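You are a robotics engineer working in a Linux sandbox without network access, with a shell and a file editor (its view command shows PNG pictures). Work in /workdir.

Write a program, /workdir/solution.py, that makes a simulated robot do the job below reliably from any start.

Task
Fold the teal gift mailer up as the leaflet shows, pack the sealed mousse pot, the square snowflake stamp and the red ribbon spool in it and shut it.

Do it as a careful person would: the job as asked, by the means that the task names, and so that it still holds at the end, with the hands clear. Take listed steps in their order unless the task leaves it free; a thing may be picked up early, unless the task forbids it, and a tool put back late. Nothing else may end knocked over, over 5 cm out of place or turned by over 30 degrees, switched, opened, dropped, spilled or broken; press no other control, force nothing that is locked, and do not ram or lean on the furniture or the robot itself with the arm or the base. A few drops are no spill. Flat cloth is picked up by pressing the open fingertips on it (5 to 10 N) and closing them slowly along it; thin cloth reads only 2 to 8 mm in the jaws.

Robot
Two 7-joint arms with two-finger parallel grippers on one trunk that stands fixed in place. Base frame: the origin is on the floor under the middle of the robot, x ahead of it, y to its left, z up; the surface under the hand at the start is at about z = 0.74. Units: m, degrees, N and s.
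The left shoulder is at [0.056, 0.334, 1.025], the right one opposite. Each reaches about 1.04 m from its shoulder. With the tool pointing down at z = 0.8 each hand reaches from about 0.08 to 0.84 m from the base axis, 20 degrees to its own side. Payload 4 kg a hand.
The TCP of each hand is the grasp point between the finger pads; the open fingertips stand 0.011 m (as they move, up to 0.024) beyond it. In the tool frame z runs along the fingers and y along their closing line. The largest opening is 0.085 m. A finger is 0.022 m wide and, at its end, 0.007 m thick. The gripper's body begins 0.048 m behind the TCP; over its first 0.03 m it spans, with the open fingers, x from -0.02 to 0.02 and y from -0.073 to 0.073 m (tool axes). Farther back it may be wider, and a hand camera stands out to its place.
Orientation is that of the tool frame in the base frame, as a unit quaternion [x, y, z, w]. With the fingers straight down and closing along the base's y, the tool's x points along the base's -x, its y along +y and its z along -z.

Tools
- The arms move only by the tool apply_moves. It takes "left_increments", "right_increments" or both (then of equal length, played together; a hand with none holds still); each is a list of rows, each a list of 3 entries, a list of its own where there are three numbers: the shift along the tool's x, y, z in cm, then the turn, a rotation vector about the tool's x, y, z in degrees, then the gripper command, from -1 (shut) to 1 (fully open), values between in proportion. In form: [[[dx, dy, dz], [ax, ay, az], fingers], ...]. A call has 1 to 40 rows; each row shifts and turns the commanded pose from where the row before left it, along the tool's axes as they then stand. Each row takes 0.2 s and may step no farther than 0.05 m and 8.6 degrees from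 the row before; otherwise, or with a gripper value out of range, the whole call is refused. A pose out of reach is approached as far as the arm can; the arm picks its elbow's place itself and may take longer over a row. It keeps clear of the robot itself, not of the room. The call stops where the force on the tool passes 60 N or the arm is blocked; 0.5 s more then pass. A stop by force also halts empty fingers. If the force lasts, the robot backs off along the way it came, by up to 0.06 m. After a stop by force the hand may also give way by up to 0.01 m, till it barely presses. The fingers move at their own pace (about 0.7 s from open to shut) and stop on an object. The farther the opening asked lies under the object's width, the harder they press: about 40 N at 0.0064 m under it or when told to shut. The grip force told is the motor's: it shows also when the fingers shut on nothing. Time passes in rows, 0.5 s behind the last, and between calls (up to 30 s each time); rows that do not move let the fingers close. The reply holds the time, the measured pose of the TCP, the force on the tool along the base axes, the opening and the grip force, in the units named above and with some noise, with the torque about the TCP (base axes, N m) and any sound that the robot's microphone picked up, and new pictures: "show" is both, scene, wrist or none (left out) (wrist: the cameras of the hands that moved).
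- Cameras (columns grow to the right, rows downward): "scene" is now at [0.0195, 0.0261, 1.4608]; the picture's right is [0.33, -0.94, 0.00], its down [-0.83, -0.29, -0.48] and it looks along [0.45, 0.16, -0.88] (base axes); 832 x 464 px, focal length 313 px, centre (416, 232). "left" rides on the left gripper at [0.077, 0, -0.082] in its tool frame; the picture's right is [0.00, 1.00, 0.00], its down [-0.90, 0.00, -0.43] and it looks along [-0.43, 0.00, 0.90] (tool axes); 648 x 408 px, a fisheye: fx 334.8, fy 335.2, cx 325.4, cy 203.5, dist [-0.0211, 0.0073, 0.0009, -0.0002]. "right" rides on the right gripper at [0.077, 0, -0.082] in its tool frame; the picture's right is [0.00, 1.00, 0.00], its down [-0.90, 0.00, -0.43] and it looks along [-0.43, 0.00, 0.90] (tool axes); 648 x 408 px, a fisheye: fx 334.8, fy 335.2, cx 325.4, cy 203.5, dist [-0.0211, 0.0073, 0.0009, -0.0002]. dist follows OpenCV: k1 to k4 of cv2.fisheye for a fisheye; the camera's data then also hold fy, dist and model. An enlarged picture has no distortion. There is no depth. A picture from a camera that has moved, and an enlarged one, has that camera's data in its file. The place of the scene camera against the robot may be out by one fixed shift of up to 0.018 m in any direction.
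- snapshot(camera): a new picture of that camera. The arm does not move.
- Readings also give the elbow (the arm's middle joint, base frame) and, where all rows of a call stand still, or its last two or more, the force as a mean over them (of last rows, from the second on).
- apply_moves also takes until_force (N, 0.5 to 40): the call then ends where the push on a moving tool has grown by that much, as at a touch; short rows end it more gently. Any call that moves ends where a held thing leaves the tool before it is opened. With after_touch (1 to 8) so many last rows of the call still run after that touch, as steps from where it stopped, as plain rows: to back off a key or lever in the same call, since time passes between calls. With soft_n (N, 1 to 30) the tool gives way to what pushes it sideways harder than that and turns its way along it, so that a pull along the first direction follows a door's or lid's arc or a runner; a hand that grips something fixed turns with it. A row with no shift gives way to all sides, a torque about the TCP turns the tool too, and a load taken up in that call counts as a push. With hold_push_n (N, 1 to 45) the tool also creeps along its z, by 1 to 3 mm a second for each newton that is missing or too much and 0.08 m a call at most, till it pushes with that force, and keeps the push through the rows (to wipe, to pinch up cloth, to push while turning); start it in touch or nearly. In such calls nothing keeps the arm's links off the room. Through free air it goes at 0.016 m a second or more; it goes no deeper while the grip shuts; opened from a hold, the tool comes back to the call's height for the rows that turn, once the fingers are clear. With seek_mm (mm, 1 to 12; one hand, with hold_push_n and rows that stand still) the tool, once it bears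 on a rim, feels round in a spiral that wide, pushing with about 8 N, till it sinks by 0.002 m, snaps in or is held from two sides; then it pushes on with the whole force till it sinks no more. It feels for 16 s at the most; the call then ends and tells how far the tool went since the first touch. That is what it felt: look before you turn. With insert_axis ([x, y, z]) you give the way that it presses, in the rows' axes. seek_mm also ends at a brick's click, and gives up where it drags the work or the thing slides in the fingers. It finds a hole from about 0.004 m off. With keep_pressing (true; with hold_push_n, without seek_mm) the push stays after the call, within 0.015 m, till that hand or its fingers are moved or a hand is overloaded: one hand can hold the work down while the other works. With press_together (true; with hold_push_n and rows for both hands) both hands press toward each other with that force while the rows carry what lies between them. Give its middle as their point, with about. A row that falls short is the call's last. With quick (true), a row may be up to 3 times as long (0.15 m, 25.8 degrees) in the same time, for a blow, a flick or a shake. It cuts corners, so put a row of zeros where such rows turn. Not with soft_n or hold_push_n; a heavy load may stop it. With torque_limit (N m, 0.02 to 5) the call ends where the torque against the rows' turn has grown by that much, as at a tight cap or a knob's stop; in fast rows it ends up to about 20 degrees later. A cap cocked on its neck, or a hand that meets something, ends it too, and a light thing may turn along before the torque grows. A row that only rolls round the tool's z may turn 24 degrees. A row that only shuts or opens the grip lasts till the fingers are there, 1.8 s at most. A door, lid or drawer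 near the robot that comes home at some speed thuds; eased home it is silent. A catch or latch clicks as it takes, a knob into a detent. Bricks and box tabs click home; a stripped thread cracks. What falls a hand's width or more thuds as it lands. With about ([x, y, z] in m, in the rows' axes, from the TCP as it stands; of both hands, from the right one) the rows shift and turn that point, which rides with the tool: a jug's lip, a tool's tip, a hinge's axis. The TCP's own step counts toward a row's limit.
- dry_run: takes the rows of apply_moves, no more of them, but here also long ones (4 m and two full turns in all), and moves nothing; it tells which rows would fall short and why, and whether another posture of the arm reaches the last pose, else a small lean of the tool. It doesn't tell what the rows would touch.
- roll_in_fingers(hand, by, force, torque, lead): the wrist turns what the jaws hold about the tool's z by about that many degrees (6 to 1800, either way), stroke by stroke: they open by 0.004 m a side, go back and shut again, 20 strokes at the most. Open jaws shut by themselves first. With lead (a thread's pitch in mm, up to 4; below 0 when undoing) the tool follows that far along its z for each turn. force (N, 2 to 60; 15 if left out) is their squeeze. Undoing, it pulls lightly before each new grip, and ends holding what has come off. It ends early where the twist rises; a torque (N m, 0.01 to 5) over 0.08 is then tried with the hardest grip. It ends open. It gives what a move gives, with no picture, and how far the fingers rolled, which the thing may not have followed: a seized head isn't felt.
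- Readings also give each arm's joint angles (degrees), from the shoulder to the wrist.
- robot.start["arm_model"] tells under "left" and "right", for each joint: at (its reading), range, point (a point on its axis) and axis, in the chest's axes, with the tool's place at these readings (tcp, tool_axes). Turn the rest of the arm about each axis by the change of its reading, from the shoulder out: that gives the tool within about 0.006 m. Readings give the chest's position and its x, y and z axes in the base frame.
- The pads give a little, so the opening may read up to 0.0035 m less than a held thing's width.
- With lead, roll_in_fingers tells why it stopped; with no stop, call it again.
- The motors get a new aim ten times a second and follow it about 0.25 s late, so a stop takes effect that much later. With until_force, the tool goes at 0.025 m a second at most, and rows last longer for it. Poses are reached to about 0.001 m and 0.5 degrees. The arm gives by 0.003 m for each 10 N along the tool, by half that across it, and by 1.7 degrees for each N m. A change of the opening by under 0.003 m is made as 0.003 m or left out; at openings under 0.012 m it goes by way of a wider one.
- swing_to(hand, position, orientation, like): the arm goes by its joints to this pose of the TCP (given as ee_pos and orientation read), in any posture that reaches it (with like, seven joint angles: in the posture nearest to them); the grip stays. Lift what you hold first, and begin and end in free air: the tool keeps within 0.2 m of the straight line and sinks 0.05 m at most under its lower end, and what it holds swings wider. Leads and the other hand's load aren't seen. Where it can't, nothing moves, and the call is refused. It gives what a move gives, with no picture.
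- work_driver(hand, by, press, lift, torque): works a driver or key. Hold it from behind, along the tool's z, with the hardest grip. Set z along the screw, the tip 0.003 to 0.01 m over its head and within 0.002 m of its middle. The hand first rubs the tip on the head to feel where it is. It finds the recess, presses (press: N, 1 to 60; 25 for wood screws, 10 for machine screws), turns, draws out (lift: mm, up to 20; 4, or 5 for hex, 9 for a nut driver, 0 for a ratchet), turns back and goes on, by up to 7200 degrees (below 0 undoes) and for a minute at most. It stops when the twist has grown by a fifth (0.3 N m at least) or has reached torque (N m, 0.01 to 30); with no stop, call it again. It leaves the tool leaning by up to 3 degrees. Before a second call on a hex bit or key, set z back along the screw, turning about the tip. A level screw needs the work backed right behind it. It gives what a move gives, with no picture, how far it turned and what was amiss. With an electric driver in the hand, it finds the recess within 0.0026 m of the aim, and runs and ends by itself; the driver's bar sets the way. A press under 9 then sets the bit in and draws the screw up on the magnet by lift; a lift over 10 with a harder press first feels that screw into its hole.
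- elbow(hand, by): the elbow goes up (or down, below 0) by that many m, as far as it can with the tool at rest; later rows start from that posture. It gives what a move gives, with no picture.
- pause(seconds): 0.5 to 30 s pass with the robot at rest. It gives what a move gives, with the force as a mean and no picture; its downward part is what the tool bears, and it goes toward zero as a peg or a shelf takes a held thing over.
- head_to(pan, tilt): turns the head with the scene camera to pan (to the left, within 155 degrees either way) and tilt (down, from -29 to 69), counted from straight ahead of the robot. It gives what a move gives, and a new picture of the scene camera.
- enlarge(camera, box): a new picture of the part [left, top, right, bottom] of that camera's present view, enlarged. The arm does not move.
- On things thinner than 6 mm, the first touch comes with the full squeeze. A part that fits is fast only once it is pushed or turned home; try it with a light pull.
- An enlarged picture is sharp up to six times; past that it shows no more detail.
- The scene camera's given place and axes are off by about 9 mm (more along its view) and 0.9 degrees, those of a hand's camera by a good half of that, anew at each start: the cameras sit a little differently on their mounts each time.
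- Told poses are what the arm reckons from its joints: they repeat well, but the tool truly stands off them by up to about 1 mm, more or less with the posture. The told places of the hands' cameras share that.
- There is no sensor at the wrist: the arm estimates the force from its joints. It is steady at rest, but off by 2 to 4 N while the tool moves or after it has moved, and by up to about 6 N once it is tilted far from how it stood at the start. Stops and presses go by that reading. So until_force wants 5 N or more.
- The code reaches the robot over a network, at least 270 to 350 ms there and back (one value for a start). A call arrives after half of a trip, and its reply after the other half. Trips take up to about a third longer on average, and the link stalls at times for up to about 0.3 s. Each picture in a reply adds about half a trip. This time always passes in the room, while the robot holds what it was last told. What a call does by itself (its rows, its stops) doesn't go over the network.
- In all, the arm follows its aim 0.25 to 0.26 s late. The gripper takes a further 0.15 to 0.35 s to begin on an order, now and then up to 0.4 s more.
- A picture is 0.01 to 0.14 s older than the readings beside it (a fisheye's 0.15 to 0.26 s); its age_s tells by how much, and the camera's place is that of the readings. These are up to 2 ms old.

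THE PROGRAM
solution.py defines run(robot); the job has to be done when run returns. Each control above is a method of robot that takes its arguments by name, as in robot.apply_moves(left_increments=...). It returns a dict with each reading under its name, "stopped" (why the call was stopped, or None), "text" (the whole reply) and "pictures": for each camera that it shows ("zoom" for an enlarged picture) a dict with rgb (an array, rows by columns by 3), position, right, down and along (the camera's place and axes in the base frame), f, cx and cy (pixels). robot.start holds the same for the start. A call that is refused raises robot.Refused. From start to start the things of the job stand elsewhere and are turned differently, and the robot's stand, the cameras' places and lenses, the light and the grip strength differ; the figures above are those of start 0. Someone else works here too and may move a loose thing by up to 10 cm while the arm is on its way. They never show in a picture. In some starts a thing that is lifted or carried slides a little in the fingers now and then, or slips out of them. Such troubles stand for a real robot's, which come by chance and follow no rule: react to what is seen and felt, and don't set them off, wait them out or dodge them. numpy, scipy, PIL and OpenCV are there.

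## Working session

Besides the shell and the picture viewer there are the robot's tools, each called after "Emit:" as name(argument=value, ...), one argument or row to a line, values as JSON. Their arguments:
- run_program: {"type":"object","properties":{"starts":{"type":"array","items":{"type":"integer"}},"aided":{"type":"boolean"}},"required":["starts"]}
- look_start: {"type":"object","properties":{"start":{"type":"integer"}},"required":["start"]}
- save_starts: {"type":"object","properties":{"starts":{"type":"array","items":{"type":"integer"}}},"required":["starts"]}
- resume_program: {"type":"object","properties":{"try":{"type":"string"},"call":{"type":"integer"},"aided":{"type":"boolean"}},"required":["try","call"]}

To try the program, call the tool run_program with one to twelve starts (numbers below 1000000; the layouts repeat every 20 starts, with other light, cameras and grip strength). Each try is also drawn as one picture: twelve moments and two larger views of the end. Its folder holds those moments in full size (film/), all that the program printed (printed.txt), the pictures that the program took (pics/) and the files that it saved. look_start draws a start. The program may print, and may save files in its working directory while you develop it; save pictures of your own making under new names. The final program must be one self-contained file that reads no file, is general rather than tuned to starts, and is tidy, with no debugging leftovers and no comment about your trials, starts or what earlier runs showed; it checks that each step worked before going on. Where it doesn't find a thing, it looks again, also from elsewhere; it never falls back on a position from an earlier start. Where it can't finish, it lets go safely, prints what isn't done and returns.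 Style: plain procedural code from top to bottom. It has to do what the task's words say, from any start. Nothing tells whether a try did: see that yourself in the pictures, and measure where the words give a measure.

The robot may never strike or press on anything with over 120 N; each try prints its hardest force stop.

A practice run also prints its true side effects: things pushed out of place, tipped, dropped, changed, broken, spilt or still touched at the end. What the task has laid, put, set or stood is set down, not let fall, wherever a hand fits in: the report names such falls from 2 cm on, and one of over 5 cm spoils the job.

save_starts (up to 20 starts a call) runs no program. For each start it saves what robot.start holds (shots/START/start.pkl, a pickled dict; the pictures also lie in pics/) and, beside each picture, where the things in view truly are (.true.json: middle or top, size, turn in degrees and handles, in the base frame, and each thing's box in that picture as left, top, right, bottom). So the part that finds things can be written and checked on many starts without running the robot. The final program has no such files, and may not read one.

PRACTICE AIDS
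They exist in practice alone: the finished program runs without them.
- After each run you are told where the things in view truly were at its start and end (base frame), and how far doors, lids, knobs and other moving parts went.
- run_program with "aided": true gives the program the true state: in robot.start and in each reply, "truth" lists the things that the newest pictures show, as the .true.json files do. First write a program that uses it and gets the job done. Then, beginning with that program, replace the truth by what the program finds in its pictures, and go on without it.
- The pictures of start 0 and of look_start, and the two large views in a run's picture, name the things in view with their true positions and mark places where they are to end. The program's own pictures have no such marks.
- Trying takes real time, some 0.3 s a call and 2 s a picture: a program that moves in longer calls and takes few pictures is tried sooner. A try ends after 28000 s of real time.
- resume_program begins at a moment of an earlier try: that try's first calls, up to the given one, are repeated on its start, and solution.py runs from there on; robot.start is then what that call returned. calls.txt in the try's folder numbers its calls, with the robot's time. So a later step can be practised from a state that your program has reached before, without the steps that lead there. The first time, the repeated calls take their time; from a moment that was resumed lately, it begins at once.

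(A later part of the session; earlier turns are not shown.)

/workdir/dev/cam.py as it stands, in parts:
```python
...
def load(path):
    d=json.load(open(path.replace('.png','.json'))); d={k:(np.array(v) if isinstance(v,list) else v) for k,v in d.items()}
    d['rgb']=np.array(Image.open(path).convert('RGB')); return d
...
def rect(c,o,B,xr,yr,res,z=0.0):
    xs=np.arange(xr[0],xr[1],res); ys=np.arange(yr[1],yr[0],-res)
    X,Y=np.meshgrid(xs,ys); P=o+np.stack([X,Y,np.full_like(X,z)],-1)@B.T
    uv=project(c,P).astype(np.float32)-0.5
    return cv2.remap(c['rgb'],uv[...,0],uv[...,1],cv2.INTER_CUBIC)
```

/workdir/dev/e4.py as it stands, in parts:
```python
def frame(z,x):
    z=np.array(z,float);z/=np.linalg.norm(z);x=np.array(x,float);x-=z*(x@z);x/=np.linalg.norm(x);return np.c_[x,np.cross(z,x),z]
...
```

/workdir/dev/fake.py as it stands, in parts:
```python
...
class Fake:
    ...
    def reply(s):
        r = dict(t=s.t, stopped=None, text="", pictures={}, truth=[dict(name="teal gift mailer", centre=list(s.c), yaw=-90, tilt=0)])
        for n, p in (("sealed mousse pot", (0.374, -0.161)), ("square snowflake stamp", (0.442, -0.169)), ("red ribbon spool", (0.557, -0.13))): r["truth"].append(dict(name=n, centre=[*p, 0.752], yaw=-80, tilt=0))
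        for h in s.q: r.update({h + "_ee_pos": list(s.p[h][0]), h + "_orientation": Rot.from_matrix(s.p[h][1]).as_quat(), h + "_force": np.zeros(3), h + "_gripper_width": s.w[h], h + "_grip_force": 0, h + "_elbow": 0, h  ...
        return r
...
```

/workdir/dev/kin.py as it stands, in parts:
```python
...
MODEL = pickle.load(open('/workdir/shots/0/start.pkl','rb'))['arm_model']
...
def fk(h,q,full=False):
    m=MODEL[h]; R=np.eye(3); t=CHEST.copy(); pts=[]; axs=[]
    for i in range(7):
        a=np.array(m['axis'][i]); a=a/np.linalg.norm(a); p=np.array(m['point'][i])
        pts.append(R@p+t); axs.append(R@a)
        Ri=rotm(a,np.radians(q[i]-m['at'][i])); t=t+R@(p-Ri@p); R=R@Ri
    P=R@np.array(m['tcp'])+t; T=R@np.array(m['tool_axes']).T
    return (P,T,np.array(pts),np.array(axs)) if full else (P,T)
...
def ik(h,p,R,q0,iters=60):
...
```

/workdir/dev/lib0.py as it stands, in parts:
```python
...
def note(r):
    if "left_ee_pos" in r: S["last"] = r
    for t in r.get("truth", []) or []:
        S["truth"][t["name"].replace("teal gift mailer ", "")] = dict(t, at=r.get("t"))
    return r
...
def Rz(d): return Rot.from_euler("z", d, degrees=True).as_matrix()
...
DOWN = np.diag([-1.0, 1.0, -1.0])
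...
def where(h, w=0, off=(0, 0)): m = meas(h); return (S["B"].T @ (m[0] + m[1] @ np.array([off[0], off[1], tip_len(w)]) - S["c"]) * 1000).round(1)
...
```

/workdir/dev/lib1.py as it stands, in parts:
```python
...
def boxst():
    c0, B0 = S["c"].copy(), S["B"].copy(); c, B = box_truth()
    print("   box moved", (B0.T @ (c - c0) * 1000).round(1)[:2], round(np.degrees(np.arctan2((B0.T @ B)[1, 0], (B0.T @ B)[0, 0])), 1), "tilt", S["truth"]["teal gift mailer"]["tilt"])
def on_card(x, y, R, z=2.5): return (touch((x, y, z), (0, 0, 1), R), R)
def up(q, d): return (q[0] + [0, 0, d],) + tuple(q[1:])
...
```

```bash
cd /workdir; python3 - <<'EOF'
import json, numpy as np, cv2, sys, pickle
sys.path.insert(0,'dev'); import cam
ims=[]
for s in range(20):
    c=cam.load(f'shots/{s}/pics/000_scene.png')
    B=np.array([[0,1,0],[-1,0,0],[0,0,1.]])
    im=cam.rect(c,np.array([0,0,0.74]),B,(-0.95,0.65),(0.1,1.1),0.004)
    cv2.putText(im,str(s),(5,20),0,0.6,(255,255,0),2); ims.append(im)
    T={t['name']:t for k in ('scene','left','right') for t in json.load(open(f'shots/{s}/pics/000_{k}.true.json'))['things']}
    m=T['teal gift mailer']
    st=pickle.load(open(f'shots/{s}/start.pkl','rb'))
    print(s,m['centre'][:2],m['yaw'],m['foot_top_z'][0],[T[n]['centre'][:2] for n in ('sealed mousse pot','square snowflake stamp','red ribbon spool') if n in T],[n for n in T if 'mailer' not in n][3:],np.round(st['left_ee_pos'],2),np.round(st['right_ee_pos'],2))
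M=np.vstack([np.hstack(ims[i:i+4]) for i in range(0,20,4)])
cv2.imwrite('/tmp/m.png',M[...,::-1])
print({k:type(v).__name__ for k,v in st.items()}); print({k:(v if k!='rgb' else v.shape) for k,v in st['pictures']['left'].items()})
EOF
```

```text
0 [0.5, 0.276] -126.0 0.74 [[0.328, -0.098], [0.423, -0.084], [0.553, -0.119]] [] [0.46 0.3  1.05] [ 0.52 -0.14  1.  ]
1 [0.477, 0.113] -18.0 0.74 [[0.419, -0.167], [0.518, -0.159], [0.594, -0.163]] [] [0.44 0.12 1.07] [ 0.51 -0.2   1.  ]
2 [0.398, 0.166] -51.0 0.74 [[0.337, -0.079], [0.409, -0.092], [0.493, -0.096]] [] [0.47 0.27 1.02] [ 0.53 -0.11  1.01]
3 [0.549, 0.065] 54.0 0.74 [[0.375, -0.148], [0.524, -0.18], [0.617, -0.166]] [] [0.45 0.11 1.08] [ 0.49 -0.32  1.02]
4 [0.537, 0.106] 63.0 0.74 [[0.439, -0.212], [0.561, -0.214], [0.638, -0.191]] [] [0.45 0.1  1.07] [ 0.48 -0.25  1.03]
5 [0.573, 0.252] -111.0 0.74 [[0.481, -0.153], [0.564, -0.19], [0.675, -0.157]] [] [0.54 0.27 0.99] [ 0.51 -0.19  0.99]
6 [0.499, 0.122] -29.0 0.74 [[0.356, -0.19], [0.468, -0.211], [0.553, -0.211]] [] [0.5  0.2  1.01] [ 0.5  -0.21  1.06]
7 [0.424, 0.186] -78.0 0.74 [[0.374, -0.161], [0.442, -0.169], [0.557, -0.13]] [] [0.54 0.32 0.97] [ 0.5  -0.2   1.03]
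8 [0.453, 0.334] -105.0 0.74 [[0.356, -0.072], [0.431, -0.074], [0.567, -0.025]] [] [0.55 0.38 1.01] [ 0.46 -0.07  1.03]
9 [0.539, 0.168] -63.0 0.74 [[0.478, -0.111], [0.556, -0.085], [0.67, -0.139]] [] [0.5  0.2  1.05] [ 0.5  -0.22  1.05]
10 [0.451, 0.038] 6.0 0.74 [[0.349, -0.223], [0.437, -0.209], [0.523, -0.212]] [] [0.53 0.12 0.98] [ 0.53 -0.4   1.05]
11 [0.501, 0.08] -137.0 0.74 [[0.426, -0.239], [0.538, -0.203], [0.67, -0.24]] [] [0.54 0.09 0.98] [ 0.48 -0.26  1.02]
12 [0.478, 0.118] -38.0 0.74 [[0.327, -0.16], [0.433, -0.162], [0.527, -0.169]] [] [0.52 0.24 1.02] [ 0.5  -0.2   1.01]
13 [0.546, 0.172] -111.0 0.74 [[0.402, -0.159], [0.515, -0.174], [0.616, -0.179]] [] [0.42 0.18 1.07] [ 0.52 -0.16  0.99]
14 [0.602, 0.146] 7.0 0.74 [[0.437, -0.157], [0.551, -0.127], [0.651, -0.16]] [] [0.51 0.18 1.04] [ 0.51 -0.17  1.04]
15 [0.403, 0.125] -99.0 0.74 [[0.315, -0.146], [0.387, -0.13], [0.484, -0.128]] [] [0.49 0.23 0.99] [ 0.49 -0.24  1.07]
16 [0.406, 0.155] -37.0 0.74 [[0.303, -0.138], [0.42, -0.102], [0.49, -0.114]] [] [0.53 0.28 1.01] [ 0.5  -0.22  0.98]
17 [0.428, 0.195] -52.0 0.74 [[0.288, -0.094], [0.369, -0.135], [0.497, -0.089]] [] [0.47 0.27 1.  ] [ 0.53 -0.13  1.  ]
18 [0.537, -0.012] -1.0 0.74 [[0.427, -0.268], [0.543, -0.261], [0.619, -0.286]] [] [0.54 0.07 1.08] [ 0.48 -0.35  0.99]
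19 [0.446, 0.167] -26.0 0.74 [[0.327, -0.142], [0.4, -0.086], [0.516, -0.089]] [] [0.51 0.2  0.99] [ 0.5  -0.21  0.99]
{'stopped': 'NoneType', 'text': 'str', 't': 'float', 'left_ee_pos': 'list', 'left_orientation': 'list', 'left_force': 'list', 'left_wrist_torque': 'list', 'left_gripper_width': 'float', 'left_grip_force': 'float', 'left_joint angles': 'list', 'left_elbow': 'list', 'right_ee_pos': 'list', 'right_orientation': 'list', 'right_force': 'list', 'right_wrist_torque': 'list', 'right_gripper_width': 'float', 'right_grip_force': 'float', 'right_joint angles': 'list', 'right_elbow': 'list', 'chest position': 'list', 'chest axes': 'list', 'head pan, tilt': 'list', 'pictures': 'dict', 'arm_model': 'dict'}
{'position': array([0.429 , 0.2001, 1.075 ]), 'right': array([ 5.e-04,  1.e+00, -1.e-03]), 'down': array([9.021e-01, 1.000e-04, 4.315e-01]), 'along': array([ 0.4315, -0.0012, -0.9021]), 'f': 334.8, 'cx': 325.4, 'cy': 203.5, 'fy': 335.2, 'dist': array([-0.0211,  0.0073,  0.0009, -0.0002]), 'model': 'fisheye', 'age_s': 0.209, 'rgb': (408, 648, 3)}
```

View /tmp/m.png

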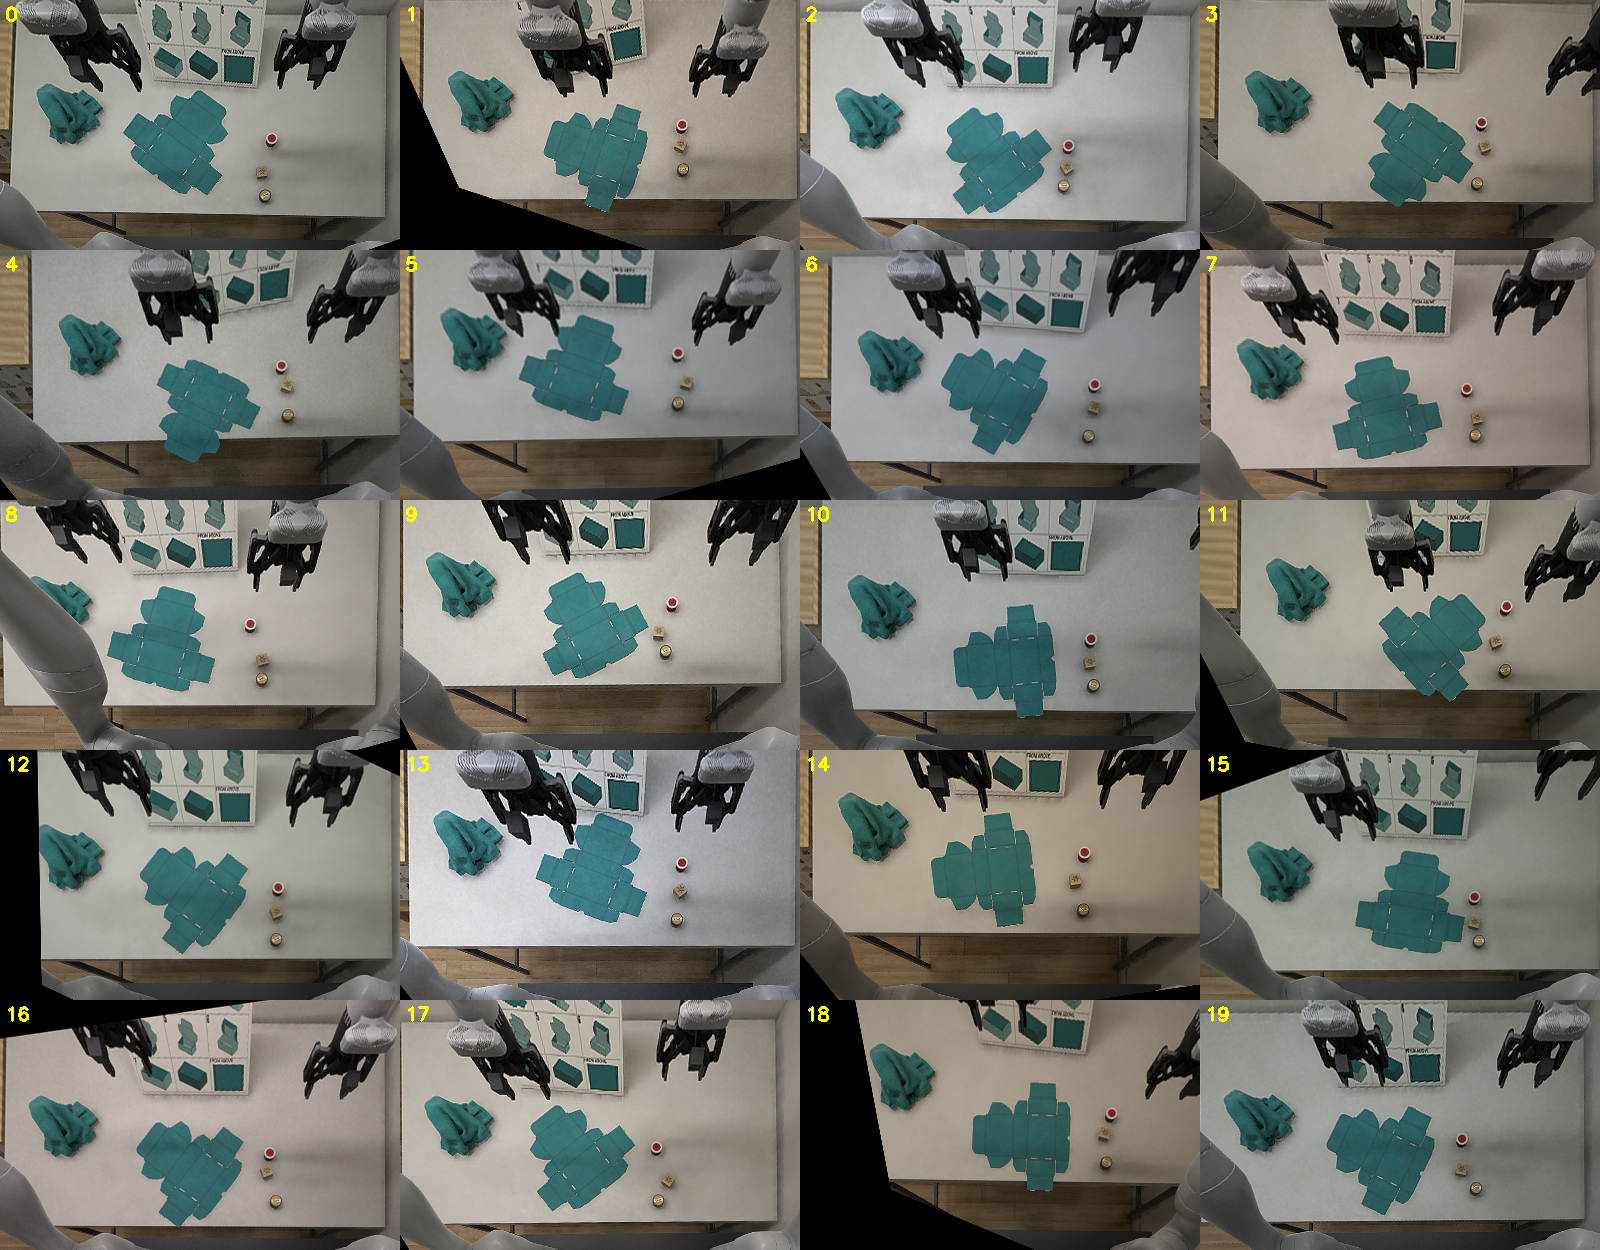

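```bash
cd /workdir/dev; python3 - <<'EOF'
import kin, numpy as np, geo
np.set_printoptions(precision=0,suppress=True,linewidth=150)
print(kin.MODEL['left']['range'],kin.MODEL['right']['range'])
Q=dict(left=np.array([-42.2, 27.1, -71.6, 89.4, 25.9, 82.3, 148.9]), right=np.array([-1.0, 34.0, -40.3, 77.1, 21.7, 76.7, 140.7]))
for h in Q:
  for p in ([0.5,0.14,0.78],):
    for sg in (1,-1):
        q=Q[h].copy(); q,e=kin.ik(h,np.array(p),geo.DOWN,q)
        for yaw in range(0,200,10):
            q,e=kin.ik(h,np.array(p),geo.Rz(sg*yaw)@geo.DOWN,q,10)
            if yaw%30==0: print(h,sg*yaw,q,round(e,3),kin.fk(h,q,True)[2][3]*100)
import pickle
for s in range(20):
    st=pickle.load(open(f'../shots/{s}/start.pkl','rb')); print(s,np.array(st['left_joint angles']),np.array(st['right_joint angles']),st['head pan, tilt'],st['chest position'])
EOF
ls ../runs/*/pics | head -60
```

```text
[[-175.0, 175.0], [-126.0, 126.0], [-175.0, 175.0], [2.0, 145.0], [-175.0, 175.0], [-117.0, 117.0], [-175.0, 175.0]] [[-175.0, 175.0], [-126.0, 126.0], [-175.0, 175.0], [2.0, 145.0], [-175.0, 175.0], [-117.0, 117.0], [-175.0, 175.0]]
left 0 [ -4.  52. -46.  98.  47.  51. 118.] 0.0 [ 39.  36. 128.]
left 30 [ -0.  50. -39.  98.  41.  47.  93.] 0.0 [ 38.  34. 130.]
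left 60 [  4.  47. -31.  98.  33.  44.  69.] 0.0 [ 37.  32. 131.]
left 90 [  8.  45. -24.  98.  26.  42.  45.] 0.0 [ 36.  29. 132.]
left 120 [ 13.  44. -16.  99.  17.  40.  22.] 0.0 [ 34.  27. 133.]
left 150 [18. 43. -8. 99.  9. 39. -1.] 0.0 [ 33.  25. 133.]
left 180 [ 23.  42.   0.  99.  -0.  38. -23.] 0.0 [ 32.  22. 134.]
left 0 [ -4.  52. -46.  98.  47.  51. 118.] 0.0 [ 39.  36. 128.]
left -30 [ -7.  56. -52.  98.  53.  55. 143.] 0.0 [ 40.  38. 127.]
left -60 [ -9.  59. -58.  98.  58.  59. 170.] 0.0 [ 41.  40. 125.]
left -90 [-15.  81. -88.  98.  81.  87. 175.] 0.07 [ 46.  45. 110.]
left -120 [ -14.   93. -104.   98.   91.  104.  175.] 0.217 [ 47.  44. 101.]
left -150 [ -13.   94. -105.   98.   92.  105.  175.] 0.374 [ 47.  44. 100.]
left -180 [ -13.   94. -105.   98.   92.  105.  175.] 0.531 [ 47.  44. 100.]
right 0 [ 35.  64. -32.  56.  31.  67. 117.] 0.0 [ 37. -12. 121.]
right 30 [ 33.  66. -38.  56.  37.  68. 144.] 0.0 [ 38. -13. 120.]
right 60 [ 31.  67. -43.  56.  42.  70. 172.] 0.0 [ 39. -14. 119.]
right 90 [ 24.  81. -81.  56.  78.  88. 175.] 0.084 [ 44. -17. 110.]
right 120 [ 24.  88. -96.  56.  91.  96. 175.] 0.234 [ 45. -17. 105.]
right 150 [ 24.  88. -97.  56.  92.  97. 175.] 0.39 [ 45. -17. 105.]
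right 180 [ 24.  88. -97.  56.  92.  97. 175.] 0.547 [ 45. -17. 105.]
right 0 [ 35.  64. -32.  56.  31.  67. 117.] 0.0 [ 37. -12. 121.]
right -30 [ 37.  63. -26.  57.  25.  65.  90.] 0.0 [ 36. -11. 122.]
right -60 [ 39.  62. -20.  57.  19.  64.  63.] 0.0 [ 35. -10. 122.]
right -90 [ 41.  61. -13.  57.  13.  63.  36.] 0.0 [ 34.  -9. 123.]
right -120 [44. 60. -7. 57.  7. 63. 10.] 0.0 [ 33.  -8. 123.]
right -150 [ 47.  60.  -0.  57.   0.  63. -17.] 0.0 [ 31.  -7. 123.]
right -180 [ 49.  60.   7.  58.  -6.  63. -43.] 0.0 [ 30.  -6. 123.]
0 [-42.  27. -72.  89.  26.  82. 149.] [ -1.  34. -40.  77.  22.  77. 141.] [19.1, 61.3] [0.0001, -0.0, 1.0249]
1 [ 10.  20. -27.  81.   9.  81. 143.] [-15.  32. -50.  85.  24.  75. 142.] [-18.2, 47.9] [-0.0001, -0.0002, 1.0248]
2 [-34.  30. -66.  90.  28.  78. 145.] [  6.  34. -34.  72.  18.  79. 142.] [12.0, 61.5] [-0.0001, 0.0002, 1.0248]
3 [ 13.  20. -25.  77.   9.  85. 143.] [-39.  32. -67.  87.  30.  80. 151.] [-3.2, 56.7] [0.0, 0.0002, 1.0248]
4 [ 16.  21. -21.  78.   7.  83. 143.] [-32.  37. -76.  86.  36.  84. 135.] [6.5, 58.0] [-0.0, 0.0001, 1.0247]
5 [-20.  33. -46.  82.  24.  75. 152.] [-14.  33. -51.  85.  26.  74. 141.] [15.9, 47.8] [-0.0, -0.0002, 1.0247]
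6 [-18.  34. -57.  84.  28.  78. 139.] [-16.  28. -52.  77.  22.  84. 146.] [-4.0, 58.6] [-0.0002, 0.0, 1.0247]
7 [-32.  40. -60.  84.  34.  77. 150.] [-14.  30. -50.  80.  23.  80. 144.] [14.5, 61.9] [-0.0, 0.0, 1.0248]
8 [  26.   34.   54.   80.  -27.   80. -151.] [ 57.  26.  37.  81. -16.  79. 160.] [15.5, 60.7] [0.0001, -0.0, 1.0249]
9 [ -4.  24. -30.  78.  12.  81. 154.] [-23.  32. -64.  80.  28.  85. 141.] [-5.7, 62.5] [-0.0, 0.0, 1.0248]
10 [  6.  34. -32.  76.  18.  74. 142.] [  24.   30.   57.   78.  -25.   85. -149.] [0.2, 61.6] [0.0003, 0.0001, 1.0247]
11 [ 11.  36. -28.  72.  17.  76. 141.] [-36.  39. -80.  90.  38.  84. 134.] [-10.6, 56.0] [-0.0002, 0.0002, 1.0248]
12 [-17.  30. -46.  81.  22.  78. 151.] [-18.  33. -57.  84.  28.  78. 140.] [-25.3, 68.8] [0.0002, -0.0001, 1.0247]
13 [ -9.  15. -40.  89.  10.  79. 148.] [ -2.  32. -37.  80.  19.  74. 144.] [1.4, 56.3] [0.0001, 0.0, 1.0247]
14 [ -7.  28. -41.  77.  18.  81. 147.] [ -8.  31. -46.  75.  22.  83. 144.] [8.2, 56.0] [-0.0, 0.0, 1.0246]
15 [-13.  25. -38.  90.  16.  70. 152.] [-28.  31. -69.  79.  29.  89. 142.] [20.1, 68.8] [0.0, 0.0, 1.0247]
16 [-27.  34. -57.  82.  28.  79. 150.] [-20.  34. -57.  88.  29.  74. 140.] [8.2, 68.5] [0.0, -0.0, 1.0247]
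17 [-34.  33. -69.  92.  31.  77. 141.] [  0.  34. -40.  76.  22.  78. 140.] [-1.4, 62.3] [0.0001, -0.0, 1.0247]
18 [ 19.  35. -20.  53.  11.  94. 145.] [  38.   25.   60.   96.  -23.   72. -154.] [-22.7, 54.1] [0.0, 0.0001, 1.0247]
19 [-10.  30. -42.  85.  20.  73. 146.] [-15.  32. -49.  86.  24.  73. 143.] [10.2, 61.3] [0.0001, 0.0, 1.0247]
../runs/002_start0/pics:
000_left.json
000_left.png
000_right.json
000_right.png
000_scene.json
000_scene.png
001_zoom.json
001_zoom.png
002_zoom.json
002_zoom.png
003_zoom.json
003_zoom.png
004_zoom.json
004_zoom.png
005_zoom.json
005_zoom.png
006_zoom.json
006_zoom.png

../runs/003_start7/pics:
000_left.json
000_left.png
000_right.json
000_right.png
000_scene.json
000_scene.png
001_left.json
001_left.png
002_zoom.json
002_zoom.png
003_zoom.json
003_zoom.png
004_zoom.json
004_zoom.png
005_zoom.json
005_zoom.png
006_left.json
006_left.png
006_right.json
006_right.png
006_scene.json
006_scene.png
007_zoom.json
007_zoom.png
010_zoom.json
010_zoom.png
013_zoom.json
013_zoom.png

../runs/004_start7/pics:
000_left.json
000_left.png
000_right.json
000_right.png
000_scene.json
000_scene.png
002_scene.json
002_scene.png
015_scene.json
```

```bash
cd /workdir
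python3 - <<'EOF'
import cv2, numpy as np
ims=[]
for s in (0,3,8,13):
    im=cv2.imread(f'shots/{s}/pics/000_left.png'); ims.append(im)
top=np.vstack([np.hstack(ims[:2]),np.hstack(ims[2:])])
cv2.imwrite('/tmp/m.png',top)
EOF
```

```text
(no output)
```

View /tmp/m.png

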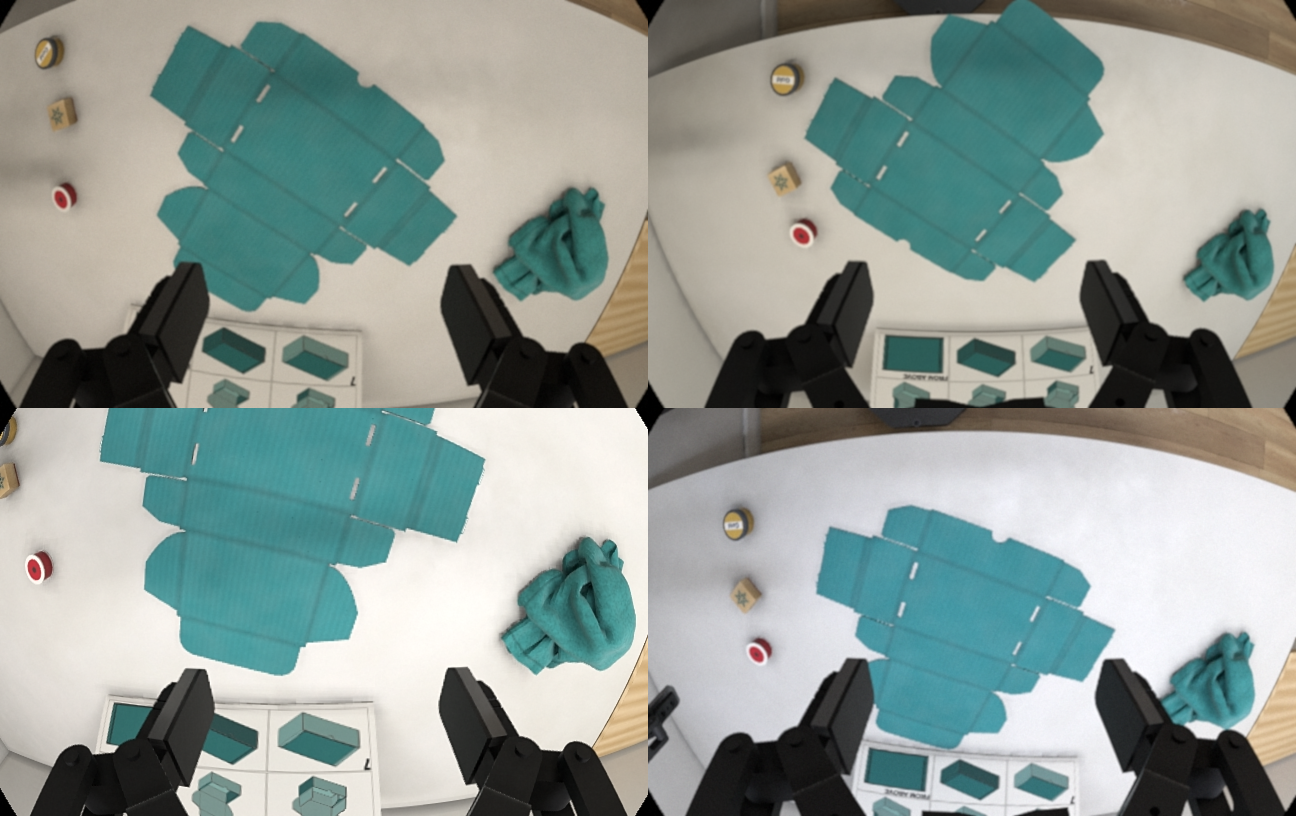

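```bash
mkdir -p /workdir/src; cd /workdir/src; cat > p0_model.py <<'EOF'
"""Fold the teal gift mailer, pack the pot, the stamp and the spool in it, and shut it.

Lengths are in mm and angles in degrees. The mailer's frame has its origin on the table under
the middle of the base, x to the right, y toward the lid and z up. A side is +1 (right) or -1
(left), for a hand as well as for a part of the mailer.
"""
import cv2
import numpy as np
from scipy.ndimage import map_coordinates
from scipy.spatial.transform import Rotation

TABLE = 740.0
SIDES = (1, -1)
SIDE = {1: "right", -1: "left"}


class Unfinished(Exception):
    """A step that could not be done."""


# ---------------------------------------------------------------- geometry

def sin(a):
    return np.sin(np.radians(a))


def cos(a):
    return np.cos(np.radians(a))


def vec(*values):
    return np.array(values, float)


def rx(a):
    return np.array([[1, 0, 0], [0, cos(a), -sin(a)], [0, sin(a), cos(a)]])


def ry(a):
    return np.array([[cos(a), 0, sin(a)], [0, 1, 0], [-sin(a), 0, cos(a)]])


def rz(a):
    return np.array([[cos(a), -sin(a), 0], [sin(a), cos(a), 0], [0, 0, 1]])


def wrapped(angle, period=360):
    return (angle + period / 2) % period - period / 2


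def mirrored(points, sx=1, sy=1):
    return [(x * sx, y * sy) for x, y in points]


def symmetric(right_half):
    return right_half + mirrored(right_half[::-1], -1)


# ---------------------------------------------------------------- the mailer

CARD = 2.5
EAR = [(90, 59.6), (139, 59.6), (142.5, 63.6), (142.5, 96), (118.5, 110), (90, 111.5)]
OUTER = [(93.2, -57.6), (151.2, -57.6), (151.2, 57.6), (93.2, 57.6)]
TOP = [(151.2, -53.4), (158, -53.4), (158, 53.4), (151.2, 53.4)]
INNER = [(158, 53.4), (214.2, 50.6), (214.2, 40), (217.4, 39), (217.4, 20), (214.2, 19)]
WING = [(82, 117), (88, 118), (100, 125), (112, 136), (121, 149), (128, 163), (132, 180),
        (132, 199), (82, 217)]
FRONT = [(91, -56.5), (91, -115.2), (10.5, -115.2), (7.4, -107.8), (0.1, -104.7)]
TUCK = [(77, 224), (77, 252.4), (75.3, 260.8), (70.6, 268), (63.4, 272.7), (55, 274.4)]

# panel: (parent, x and y of its crease, outline), all as in the flat blank
PANELS = {
    "base": (None, (0, 0), symmetric([(93.2, -56.5), (93.2, 56.5)])),
    "front": ("base", (0, -56.5), symmetric(FRONT)),
    "back": ("base", (0, 56.5), symmetric([(91, 56.5), (91, 114.6)])),
    "lid": ("back", (0, 114.6), symmetric([(82.2, 114.6), (82.2, 224)])),
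    "tuck": ("lid", (0, 224), symmetric(TUCK)),
}
for _s, _name in SIDE.items():
    PANELS.update({
        f"{_name} front ear": ("front", (90 * _s, 0), mirrored(EAR, _s, -1)),
        f"{_name} back ear": ("back", (90 * _s, 0), mirrored(EAR, _s)),
        f"{_name} outer": ("base", (93.2 * _s, 0), mirrored(OUTER, _s)),
        f"{_name} top": (f"{_name} outer", (151.2 * _s, 0), mirrored(TOP, _s)),
        f"{_name} inner": (f"{_name} top", (158 * _s, 0),
                           mirrored(INNER + mirrored(INNER[::-1], 1, -1), _s)),
        f"{_name} wing": ("lid", (82 * _s, 0), mirrored(WING, _s)),
    })
FOLDS = [name for name in PANELS if name != "base"]
PLACE = ["x", "y", "yaw"]

# The mailer as last seen: its place in the base frame and the angle of each crease.
box = dict.fromkeys(PLACE + FOLDS, 0.0)


def panel_frames(state):
    """For each panel, the turn and shift that take it from the flat blank to where it is."""
    frames = {"base": (np.eye(3), np.zeros(3))}
    for name in FOLDS:
        parent, (x, y), _ = PANELS[name]
        turn = ry(-np.sign(x) * state[name]) if x else rx(np.sign(y) * state[name])
        crease = vec(x, y, CARD / 2)
        above, shift = frames[parent]
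        frames[name] = (above @ turn, above @ (crease - turn @ crease) + shift)
    return frames


def to_base(points, state=box):
    return np.asarray(points, float) @ rz(state["yaw"]).T + vec(state["x"], state["y"], TABLE)


def to_box(points):
    return (np.asarray(points, float) - vec(box["x"], box["y"], TABLE)) @ rz(box["yaw"])


def rim(outline, gap):
    """Points along an outline, with the outward normal at each."""
    corners = np.array(outline, float)
    ahead = np.roll(corners, -1, axis=0)
    sense = np.sign(np.sum(corners[:, 0] * ahead[:, 1] - corners[:, 1] * ahead[:, 0]))
    points, normals = [], []
    for a, b in zip(corners, ahead):
        length = np.linalg.norm(b - a)
        count = int(np.ceil(length / gap))
        points += [a + (b - a) * (i + 0.5) / count for i in range(count)]
        normals += [sense * vec(b[1] - a[1], a[0] - b[0]) / length] * count
    return np.pad(points, ((0, 0), (0, 1))), np.pad(normals, ((0, 0), (0, 1)))


RIMS = {name: rim(panel[2], 4) for name, panel in PANELS.items()}
EOF
cat > p2_vision.py <<'EOF'


# ---------------------------------------------------------------- pictures

# How each hand's camera sits off its told place: a turn and a shift in its own axes.
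mounts = {side: np.zeros(6) for side in SIDES}


def view_of(side, picture):
    """A picture with its colours judged against the table's."""
    rgb = picture["rgb"].astype(np.float32)
    light = rgb.mean(axis=2)
    grey = np.ptp(rgb, axis=2) < 0.25 * light
    grey &= light >= np.percentile(light[grey], 60)
    rgb *= 200 / np.median(rgb[grey], axis=0)
    red, green, blue = cv2.split(cv2.GaussianBlur(rgb, (0, 0), 0.8))
    tint = (green + blue) / 2 - red
    teal = (tint > 0.25 * green) & (tint > 9)
    table = (green > 70) & (np.abs(tint) < 0.12 * green) & (np.abs(green - blue) < 0.1 * green)
    return dict(picture, side=side, rgb=rgb, tint=tint, teal=teal, table=table)


def camera_of(view, mount=None):
    mount = mounts[view["side"]] if mount is None else mount
    axes = np.column_stack([view["right"], view["down"], view["along"]])
    turn = Rotation.from_rotvec(mount[:3], degrees=True).as_matrix()
    return np.asarray(view["position"]) * 1000 + axes @ mount[3:], axes @ turn


def project(view, points, mount=None):
    """The column and row at which the fisheye shows these points of the base frame."""
    position, axes = camera_of(view, mount)
    ray = (points - position) @ axes
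    radius = np.hypot(ray[..., 0], ray[..., 1]) + 1e-9
    angle = np.minimum(np.arctan2(radius, ray[..., 2]), 1.5)
    bent = angle * np.polyval([*view["dist"][::-1], 1], angle ** 2)
    return (ray[..., :2] * (bent / radius)[..., None] * (view["f"], view["fy"])
            + (view["cx"] - 0.5, view["cy"] - 0.5))


def sample(image, pixels):
    return map_coordinates(image, [pixels[..., 1], pixels[..., 0]], output=float, order=1)


def draw(shape, polygons):
    mask = np.zeros(shape, np.uint8)
    for polygon in polygons:
        cv2.fillPoly(mask, [np.round(polygon * 8).astype(np.int32)], 1, shift=3)
    return mask


def on_panels(state, points):
    """Points given by panel, as in the flat blank, in the base frame."""
    frames = panel_frames(state)
    return to_base(np.vstack([p @ frames[name][0].T + frames[name][1]
                              for name, p in points.items()]), state)


def silhouettes(views, state):
    points = {name: RIMS[name][0] + (0, 0, CARD / 2) for name in PANELS}
    ends = np.cumsum([len(p) for p in points.values()])[:-1]
    placed = on_panels(state, points)
    return [draw(view["teal"].shape, np.split(project(view, placed), ends)) for view in views]


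def find_edges(view, state, reach):
    """Where the mailer's outline should stand against the table, the edge that the picture shows.

    Returns the points of the model by panel, the edge's pixel and normal for each of them, and
    the number of places at which the picture could have shown an edge.
    """
    frames = panel_frames(state)
    eye = (camera_of(view)[0] - to_base((0, 0, 0), state)) @ rz(state["yaw"])
    points, out, along = {}, {}, {}
    for name, (turn, shift) in frames.items():
        spots, normals = RIMS[name]
        points[name] = spots + (0, 0, CARD * ((eye - shift) @ turn[:, 2] > 0))
        out[name] = points[name] + normals
        along[name] = points[name] + np.cross(normals, (0, 0, 1))
    pixels, out, along = (project(view, on_panels(state, p)) for p in (points, out, along))
    normal = (along - pixels)[:, ::-1] * (1, -1)
    normal *= np.sign(np.sum(normal * (out - pixels), axis=1))[:, None]
    normal /= np.linalg.norm(normal, axis=1)[:, None] + 1e-9

    def across(image, start, steps):
        return sample(image, start[:, None] + normal[:, None] * np.asarray(steps)[:, None])

    shape = silhouettes([view], state)[0]
    usable = (across(shape, pixels, (2.5, 4, 6)).max(axis=1) < 0.3) & (
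        across(shape, pixels, (-2, -3.5)).min(axis=1) > 0.7)
    usable &= across(view["teal"] | view["table"], pixels, (-4, 5)).min(axis=1) > 0.5
    steps = np.arange(-reach - 4, reach + 5)
    teal, table = (across(view[kind], pixels, steps) > 0.5 for kind in ("teal", "table"))
    leaves = teal[:, 2:-6] & teal[:, 3:-5] & ~teal[:, 4:-4] & table[:, 8:]
    nearest = np.where(leaves, np.abs(steps[4:-4]), 999).argmin(axis=1)
    pixels = pixels + normal * (steps[4:-4][nearest] - 0.5)[:, None]
    tint = across(view["tint"], pixels, np.arange(-3.5, 3.6, 0.5))
    inside, outside = tint[:, :2].mean(axis=1), tint[:, -2:].mean(axis=1)
    share = np.clip((tint - outside[:, None]) / np.maximum(inside - outside, 1)[:, None], 0, 1)
    pixels = pixels + normal * (share.sum(axis=1) * 0.5 - 3.75)[:, None]
    found = usable & leaves.any(axis=1)
    ends = np.cumsum([len(p) for p in points.values()])[:-1]
    points = {name: p[keep] for (name, p), keep in zip(points.items(), np.split(found, ends))}
    return points, pixels[found], normal[found], usable.sum()


def fit_edges(views, state, spread, calibrate=False):
    """Move the model onto the edges in the views; spread tells how far each value may be off.

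    Returns the new state and the share of the outline that then lies on an edge.
    """
    keys, sides = list(spread), list(SIDES) if calibrate else []
    first = np.r_[[state[key] for key in keys], np.zeros(6 * len(sides))]
    scale = np.r_[list(spread.values()), np.tile([0.6] * 3 + [5] * 3, len(sides))]
    values = np.r_[first[:len(keys)], *(mounts[side] for side in sides)]

    def unpack(numbers):
        return (dict(state, **dict(zip(keys, numbers))),
                {**mounts, **dict(zip(sides, numbers[len(keys):].reshape(-1, 6)))})

    def misfit(numbers, edges):
        trial, seats = unpack(numbers)
        return np.concatenate([
            np.sum((project(view, on_panels(trial, points), seats[view["side"]]) - pixels)
                   * normal, axis=1) for view, (points, pixels, normal, _) in zip(views, edges)])

    for reach in (16, 12, 8, 5, 3, 3):
        edges = [find_edges(view, unpack(values)[0], reach) for view in views]
        error = misfit(values, edges)
        slope = np.column_stack([(misfit(values + 0.01 * step, edges) - error) / 0.01
                                 for step in np.eye(len(values))]) * scale
        change = np.zeros(len(values))
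        for _ in range(5):
            weight = 0.3 / (1 + ((error + slope @ change) / (reach / 4)) ** 2)
            change = -np.linalg.solve((slope.T * weight) @ slope + np.eye(len(values)),
                                      slope.T @ (weight * error) + (values - first) / scale)
        values = values + change * scale
        mounts.update(unpack(values)[1])
    close = np.sum(np.abs(misfit(values, edges)) < 1.5)
    return unpack(values)[0], close / max(sum(edge[3] for edge in edges), 40)
EOF
cat > t_flat.py <<'EOF'
import pickle, json, time
for f in ("p0_model.py","p2_vision.py"): exec(open(f).read())
np.set_printoptions(precision=2,suppress=True,linewidth=160)
for s in range(20):
    st=pickle.load(open(f'../shots/{s}/start.pkl','rb'))
    T={t['name']:t for k in ('scene','left','right') for t in json.load(open(f'../shots/{s}/pics/000_{k}.true.json'))['things']}
    m=T['teal gift mailer']; state=dict(box,x=m['centre'][0]*1000,y=m['centre'][1]*1000,yaw=m['yaw'])
    for k in mounts: mounts[k]=np.zeros(6)
    views=[view_of(k,st['pictures'][SIDE[k]]) for k in SIDES]
    t=time.time(); new,q=fit_edges(views,state,dict(x=1,y=1,yaw=0.5),True)
    out=[]
    for v in views:
        p,px,n,u=find_edges(v,new,3); e=np.sum((project(v,on_panels(new,p))-px)*n,1); out.append(f"{len(e)}/{u} {e.mean():.2f} {e.std():.2f}")
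    print(s,round(q,2),out,mounts[1],mounts[-1],round(time.time()-t,2))
EOF
python3 t_flat.py
```

```text
0 0.98 ['294/295 0.01 0.55', '424/426 0.01 0.53'] [-0.26 -0.15  0.64  4.62  0.16  6.71] [ 0.4   0.13 -0.16 -1.72  4.11  2.88] 0.32
1 0.99 ['265/265 -0.03 0.52', '388/388 0.04 0.52'] [-0.22  0.37 -0.73 -1.64 -5.77 -3.2 ] [ -0.31  -0.74  -0.02   6.05   5.04 -10.53] 0.31
2 0.98 ['233/233 0.08 0.53', '327/327 -0.00 0.49'] [-0.04 -0.28 -0.   -4.09  7.24  5.52] [-0.1  -0.74 -0.19 -2.98  1.3  -6.12] 0.29
3 0.98 ['310/314 0.09 0.49', '414/415 0.14 0.58'] [ 0.27 -0.19  0.04 -3.06 -3.01 -3.79] [ -0.18  -0.31  -0.17   1.03  -3.85 -12.49] 0.32
4 0.99 ['303/304 0.03 0.46', '350/350 -0.03 0.49'] [ 0.07 -0.75 -0.16 -3.95 -1.15  1.27] [-0.58 -0.57 -0.1  -3.36 -0.28  8.27] 0.32
5 0.98 ['251/252 0.03 0.49', '413/416 0.02 0.57'] [ 0.59 -0.57 -0.06 -5.66  1.93  0.65] [-0.12 -0.53  0.65 -1.43  1.68 -0.21] 0.32
6 0.98 ['414/414 0.01 0.45', '360/362 0.02 0.55'] [ 0.28 -0.34  0.02  1.34  0.56 -0.6 ] [ 0.31 -0.23  0.1   2.34  0.75 -9.84] 0.32
7 0.98 ['343/343 0.04 0.49', '310/311 -0.04 0.55'] [ 0.42 -0.05 -0.05 -3.25  6.16 -6.02] [0.08 0.09 0.48 1.66 0.41 0.51] 0.31
8 0.98 ['348/348 -0.00 0.50', '319/319 -0.01 0.52'] [-0.03  0.16 -0.42 -0.87  0.32  7.03] [ 0.46  0.12  0.39 -0.88  3.72  1.79] 0.31
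9 0.99 ['393/394 0.05 0.46', '443/443 0.04 0.52'] [ 0.15  0.24 -0.49  1.78  0.79 -8.71] [-0.07 -0.14 -0.18  7.41  5.38 -0.57] 0.32
10 0.98 ['165/165 -0.00 0.42', '259/259 0.03 0.57'] [-0.19 -0.32  0.18 -2.28  1.8   2.22] [ 0.18 -0.19 -0.11  1.1   4.64  1.86] 0.3
11 0.99 ['327/327 0.04 0.56', '342/342 0.01 0.55'] [ 0.12 -0.31  0.06 -2.87 -1.89 16.4 ] [ 0.41  0.28  0.42  0.89  2.12 -3.04] 0.32
12 0.98 ['344/345 0.05 0.52', '342/344 0.05 0.59'] [ -0.07   0.12   0.59  -2.05   1.25 -10.05] [ 0.03 -0.94 -0.58  2.31  5.26  1.53] 0.31
13 0.97 ['312/313 -0.03 0.62', '402/405 0.04 0.47'] [ 0.56 -0.56  0.29 -1.59  3.15  5.49] [-0.04 -0.05  0.19 -3.6   5.78 -3.85] 0.32
14 0.98 ['398/400 0.04 0.45', '435/437 0.06 0.59'] [-0.1   0.25 -0.04  1.38 -3.31 -9.65] [ -0.12  -0.18  -0.15  -1.88   4.05 -10.41] 0.32
15 0.98 ['351/352 0.08 0.56', '328/328 -0.01 0.55'] [ 0.05  0.16  0.15 -0.9   6.13  0.4 ] [ 0.78 -0.06 -0.19 -0.62  1.69  7.98] 0.31
16 0.98 ['202/202 0.11 0.56', '292/293 -0.04 0.57'] [ -0.3    0.2    0.18  -2.49  -3.06 -10.17] [ 0.24 -0.19 -0.31  7.5  -1.71  6.89] 0.29
17 0.97 ['199/199 0.04 0.58', '357/358 -0.03 0.54'] [ 0.32 -1.07 -0.25 -4.54  2.26  6.67] [-0.02 -0.28  0.08 -4.01  0.51  1.16] 0.31
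18 0.99 ['282/282 -0.04 0.50', '384/384 0.07 0.52'] [-0.17 -0.18 -0.42 -0.51  1.94 -4.73] [-0.03 -0.59  0.13  6.76 -1.87 -5.41] 0.32
19 0.98 ['203/204 0.05 0.54', '332/332 -0.02 0.59'] [-0.46  0.17 -0.21 -3.76 -0.6  -6.06] [ 0.71 -0.49 -0.56  0.46 -1.73  2.88] 0.3
```

```bash
cd /workdir/src; cat > t_outline.py <<'EOF'
import pickle, json, time, collections
for f in ("p0_model.py","p2_vision.py"): exec(open(f).read())
acc=collections.defaultdict(list)
for s in range(20):
    st=pickle.load(open(f'../shots/{s}/start.pkl','rb'))
    T={t['name']:t for k in ('scene','left','right') for t in json.load(open(f'../shots/{s}/pics/000_{k}.true.json'))['things']}
    m=T['teal gift mailer']; state=dict(box,x=m['centre'][0]*1000,y=m['centre'][1]*1000,yaw=m['yaw'])
    for k in mounts: mounts[k]=np.zeros(6)
    views=[view_of(k,st['pictures'][SIDE[k]]) for k in SIDES]
    new,q=fit_edges(views,state,dict(x=1,y=1,yaw=0.5),True)
    for v in views:
        p,px,n,u=find_edges(v,new,3); P=project(v,on_panels(new,p)); e=np.sum((px-P)*n,1)
        nn={k:np.array([RIMS[k][1][np.argmin(np.linalg.norm(RIMS[k][0][:,:2]-q[:2],axis=1))] for q in p[k]]).reshape(-1,3) for k in p}
        sc=np.sum((project(v,on_panels(new,{k:p[k]+nn[k] for k in p}))-P)*n,1)
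        names=[k for k in p for _ in p[k]]
        for k,q,d in zip(names,np.vstack(list(p.values())),e/sc): acc[(k.replace('left ','').replace('right ',''),round(abs(q[0]),1),round(q[1],1))].append(d)
last=None
for key in sorted(acc):
    if len(acc[key])<10: continue
    if key[0]!=last: print('\n'+key[0],end=': '); last=key[0]
    print(f"({key[1]:.0f},{key[2]:.0f}){np.median(acc[key]):+.1f}",end=' ')
print(np.mean([np.std(v) for v in acc.values() if len(v)>10]))
EOF
python3 t_outline.py
```

```text
back: (91,113)-0.8 
back ear: (92,111)+0.7 (95,111)+0.4 (99,111)+0.4 (102,111)+0.4 (106,111)+0.3 (110,110)+0.3 (113,110)+0.1 (117,110)-0.3 (120,109)-0.5 (124,107)-0.4 (127,105)-0.3 (130,103)-0.2 (134,101)-0.2 (137,99)-0.1 (141,97)-0.4 (142,63)-1.1 (142,65)-0.6 (142,69)-0.4 (142,73)-0.4 (142,76)-0.4 (142,80)-0.4 (142,83)-0.4 (142,87)-0.4 (142,91)-0.4 (142,94)-0.6 
front: (0,-105)-0.5 (2,-106)-1.2 (6,-107)-1.2 (8,-109)-1.0 (9,-112)-1.5 (10,-114)-1.7 (12,-115)-1.3 (16,-115)-0.4 (20,-115)-0.4 (24,-115)-0.4 (28,-115)-0.4 (32,-115)-0.4 (35,-115)-0.5 (39,-115)-0.5 (43,-115)-0.5 (47,-115)-0.4 (51,-115)-0.4 (55,-115)-0.4 (58,-115)-0.4 (62,-115)-0.5 (66,-115)-0.5 (70,-115)-0.4 (74,-115)-0.5 (78,-115)-0.5 (81,-115)-0.5 (85,-115)-0.6 (89,-115)-1.0 (91,-113)-0.2 
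front ear: (92,-111)+1.7 (95,-111)+1.2 (99,-111)+1.1 (102,-111)+1.0 (106,-111)+1.0 (110,-110)+0.9 (113,-110)+0.9 (117,-110)+0.5 (120,-109)+0.4 (124,-107)+0.5 (127,-105)+0.6 (130,-103)+0.6 (134,-101)+0.7 (137,-99)+0.7 (141,-97)+0.4 (142,-94)-0.1 (142,-91)+0.1 (142,-87)+0.2 (142,-83)+0.1 (142,-80)+0.1 (142,-76)+0.1 (142,-73)+0.1 (142,-69)+0.2 (142,-65)-0.3 
inner: (160,-53)+0.1 (160,53)-0.4 (164,-53)+0.2 (164,53)-0.2 (167,-53)+0.2 (167,53)-0.2 (171,-53)+0.2 (171,53)-0.3 (175,-53)+0.2 (175,53)-0.3 (179,-52)+0.2 (179,52)-0.3 (182,-52)+0.3 (182,52)-0.2 (186,-52)+0.2 (186,52)-0.3 (190,-52)+0.1 (190,52)-0.2 (194,-52)+0.1 (194,52)-0.2 (197,-51)+0.1 (197,51)-0.3 (201,-51)+0.2 (201,51)-0.2 (205,-51)+0.0 (205,51)-0.3 (209,-51)-0.0 (209,51)-0.3 (212,-51)-0.2 (212,51)-0.4 (214,-49)+0.1 (214,-45)+0.5 (214,-42)+0.9 (214,-17)+0.7 (214,-13)+0.3 (214,-10)+0.3 (214,-6)+0.2 (214,-2)+0.1 (214,2)+0.1 (214,6)+0.2 (214,10)+0.3 (214,13)+0.1 (214,17)+0.5 (214,42)+0.5 (214,45)+0.2 (214,49)-0.3 (216,-40)-0.1 (216,-20)-0.2 (216,20)-0.4 (216,40)-0.7 (217,-37)-1.5 (217,-33)-1.6 (217,-30)-1.5 (217,-26)-1.6 (217,-22)-1.6 (217,22)-1.8 (217,26)-1.8 (217,30)-1.9 (217,33)-1.9 (217,37)-1.9 
lid: (76,224)+0.9 (80,224)-0.7 (82,117)+2.2 (82,218)+0.4 (82,222)-0.7 
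outer: (142,58)-0.5 (145,-58)+0.2 (145,58)-0.2 (149,-58)+0.2 (149,58)-0.5 (151,-56)+0.9 (151,56)+0.5 
top: (153,-53)+1.6 (153,53)+0.8 (156,-53)+0.3 (156,53)-0.3 
tuck: (2,274)+0.4 (6,274)+0.5 (10,274)+0.4 (14,274)+0.4 (18,274)+0.6 (22,274)+0.5 (26,274)+0.4 (30,274)+0.6 (33,274)+0.6 (37,274)+0.4 (41,274)+0.4 (45,274)+0.4 (49,274)+0.5 (53,274)+0.5 (56,274)+0.5 (59,274)+0.3 (62,273)+0.4 (65,272)+0.5 (67,270)+0.6 (69,269)+0.2 (71,267)+0.1 (73,264)+0.2 (74,262)+0.0 (76,259)-0.2 (76,257)-0.1 (77,254)-0.3 (77,226)+0.4 (77,229)-0.2 (77,233)-0.3 (77,236)-0.2 (77,240)-0.3 (77,244)-0.3 (77,247)-0.3 (77,251)-0.3 
wing: (84,216)+0.6 (87,215)+0.0 (90,119)-0.2 (91,214)+0.0 (92,121)+0.4 (94,212)+0.1 (96,122)+0.7 (98,211)+0.2 (98,124)+0.7 (101,126)+0.6 (102,210)+0.2 (104,128)+0.8 (105,209)+0.3 (106,130)+0.9 (108,133)+0.7 (109,207)+0.3 (111,135)+0.5 (112,206)+0.2 (113,138)+0.5 (115,141)+0.7 (116,205)+0.4 (118,144)+0.7 (120,204)+0.3 (120,147)+0.8 (122,151)+1.0 (123,202)+0.2 (124,154)+1.3 (125,158)+1.5 (127,201)+0.2 (127,161)+1.7 (128,165)+1.7 (129,168)+1.1 (130,172)+0.6 (130,200)-0.9 (131,175)-0.4 (132,178)-1.1 (132,182)-1.5 (132,186)-1.6 (132,190)-1.6 (132,193)-1.6 (132,197)-1.7 0.40018585604106416
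```

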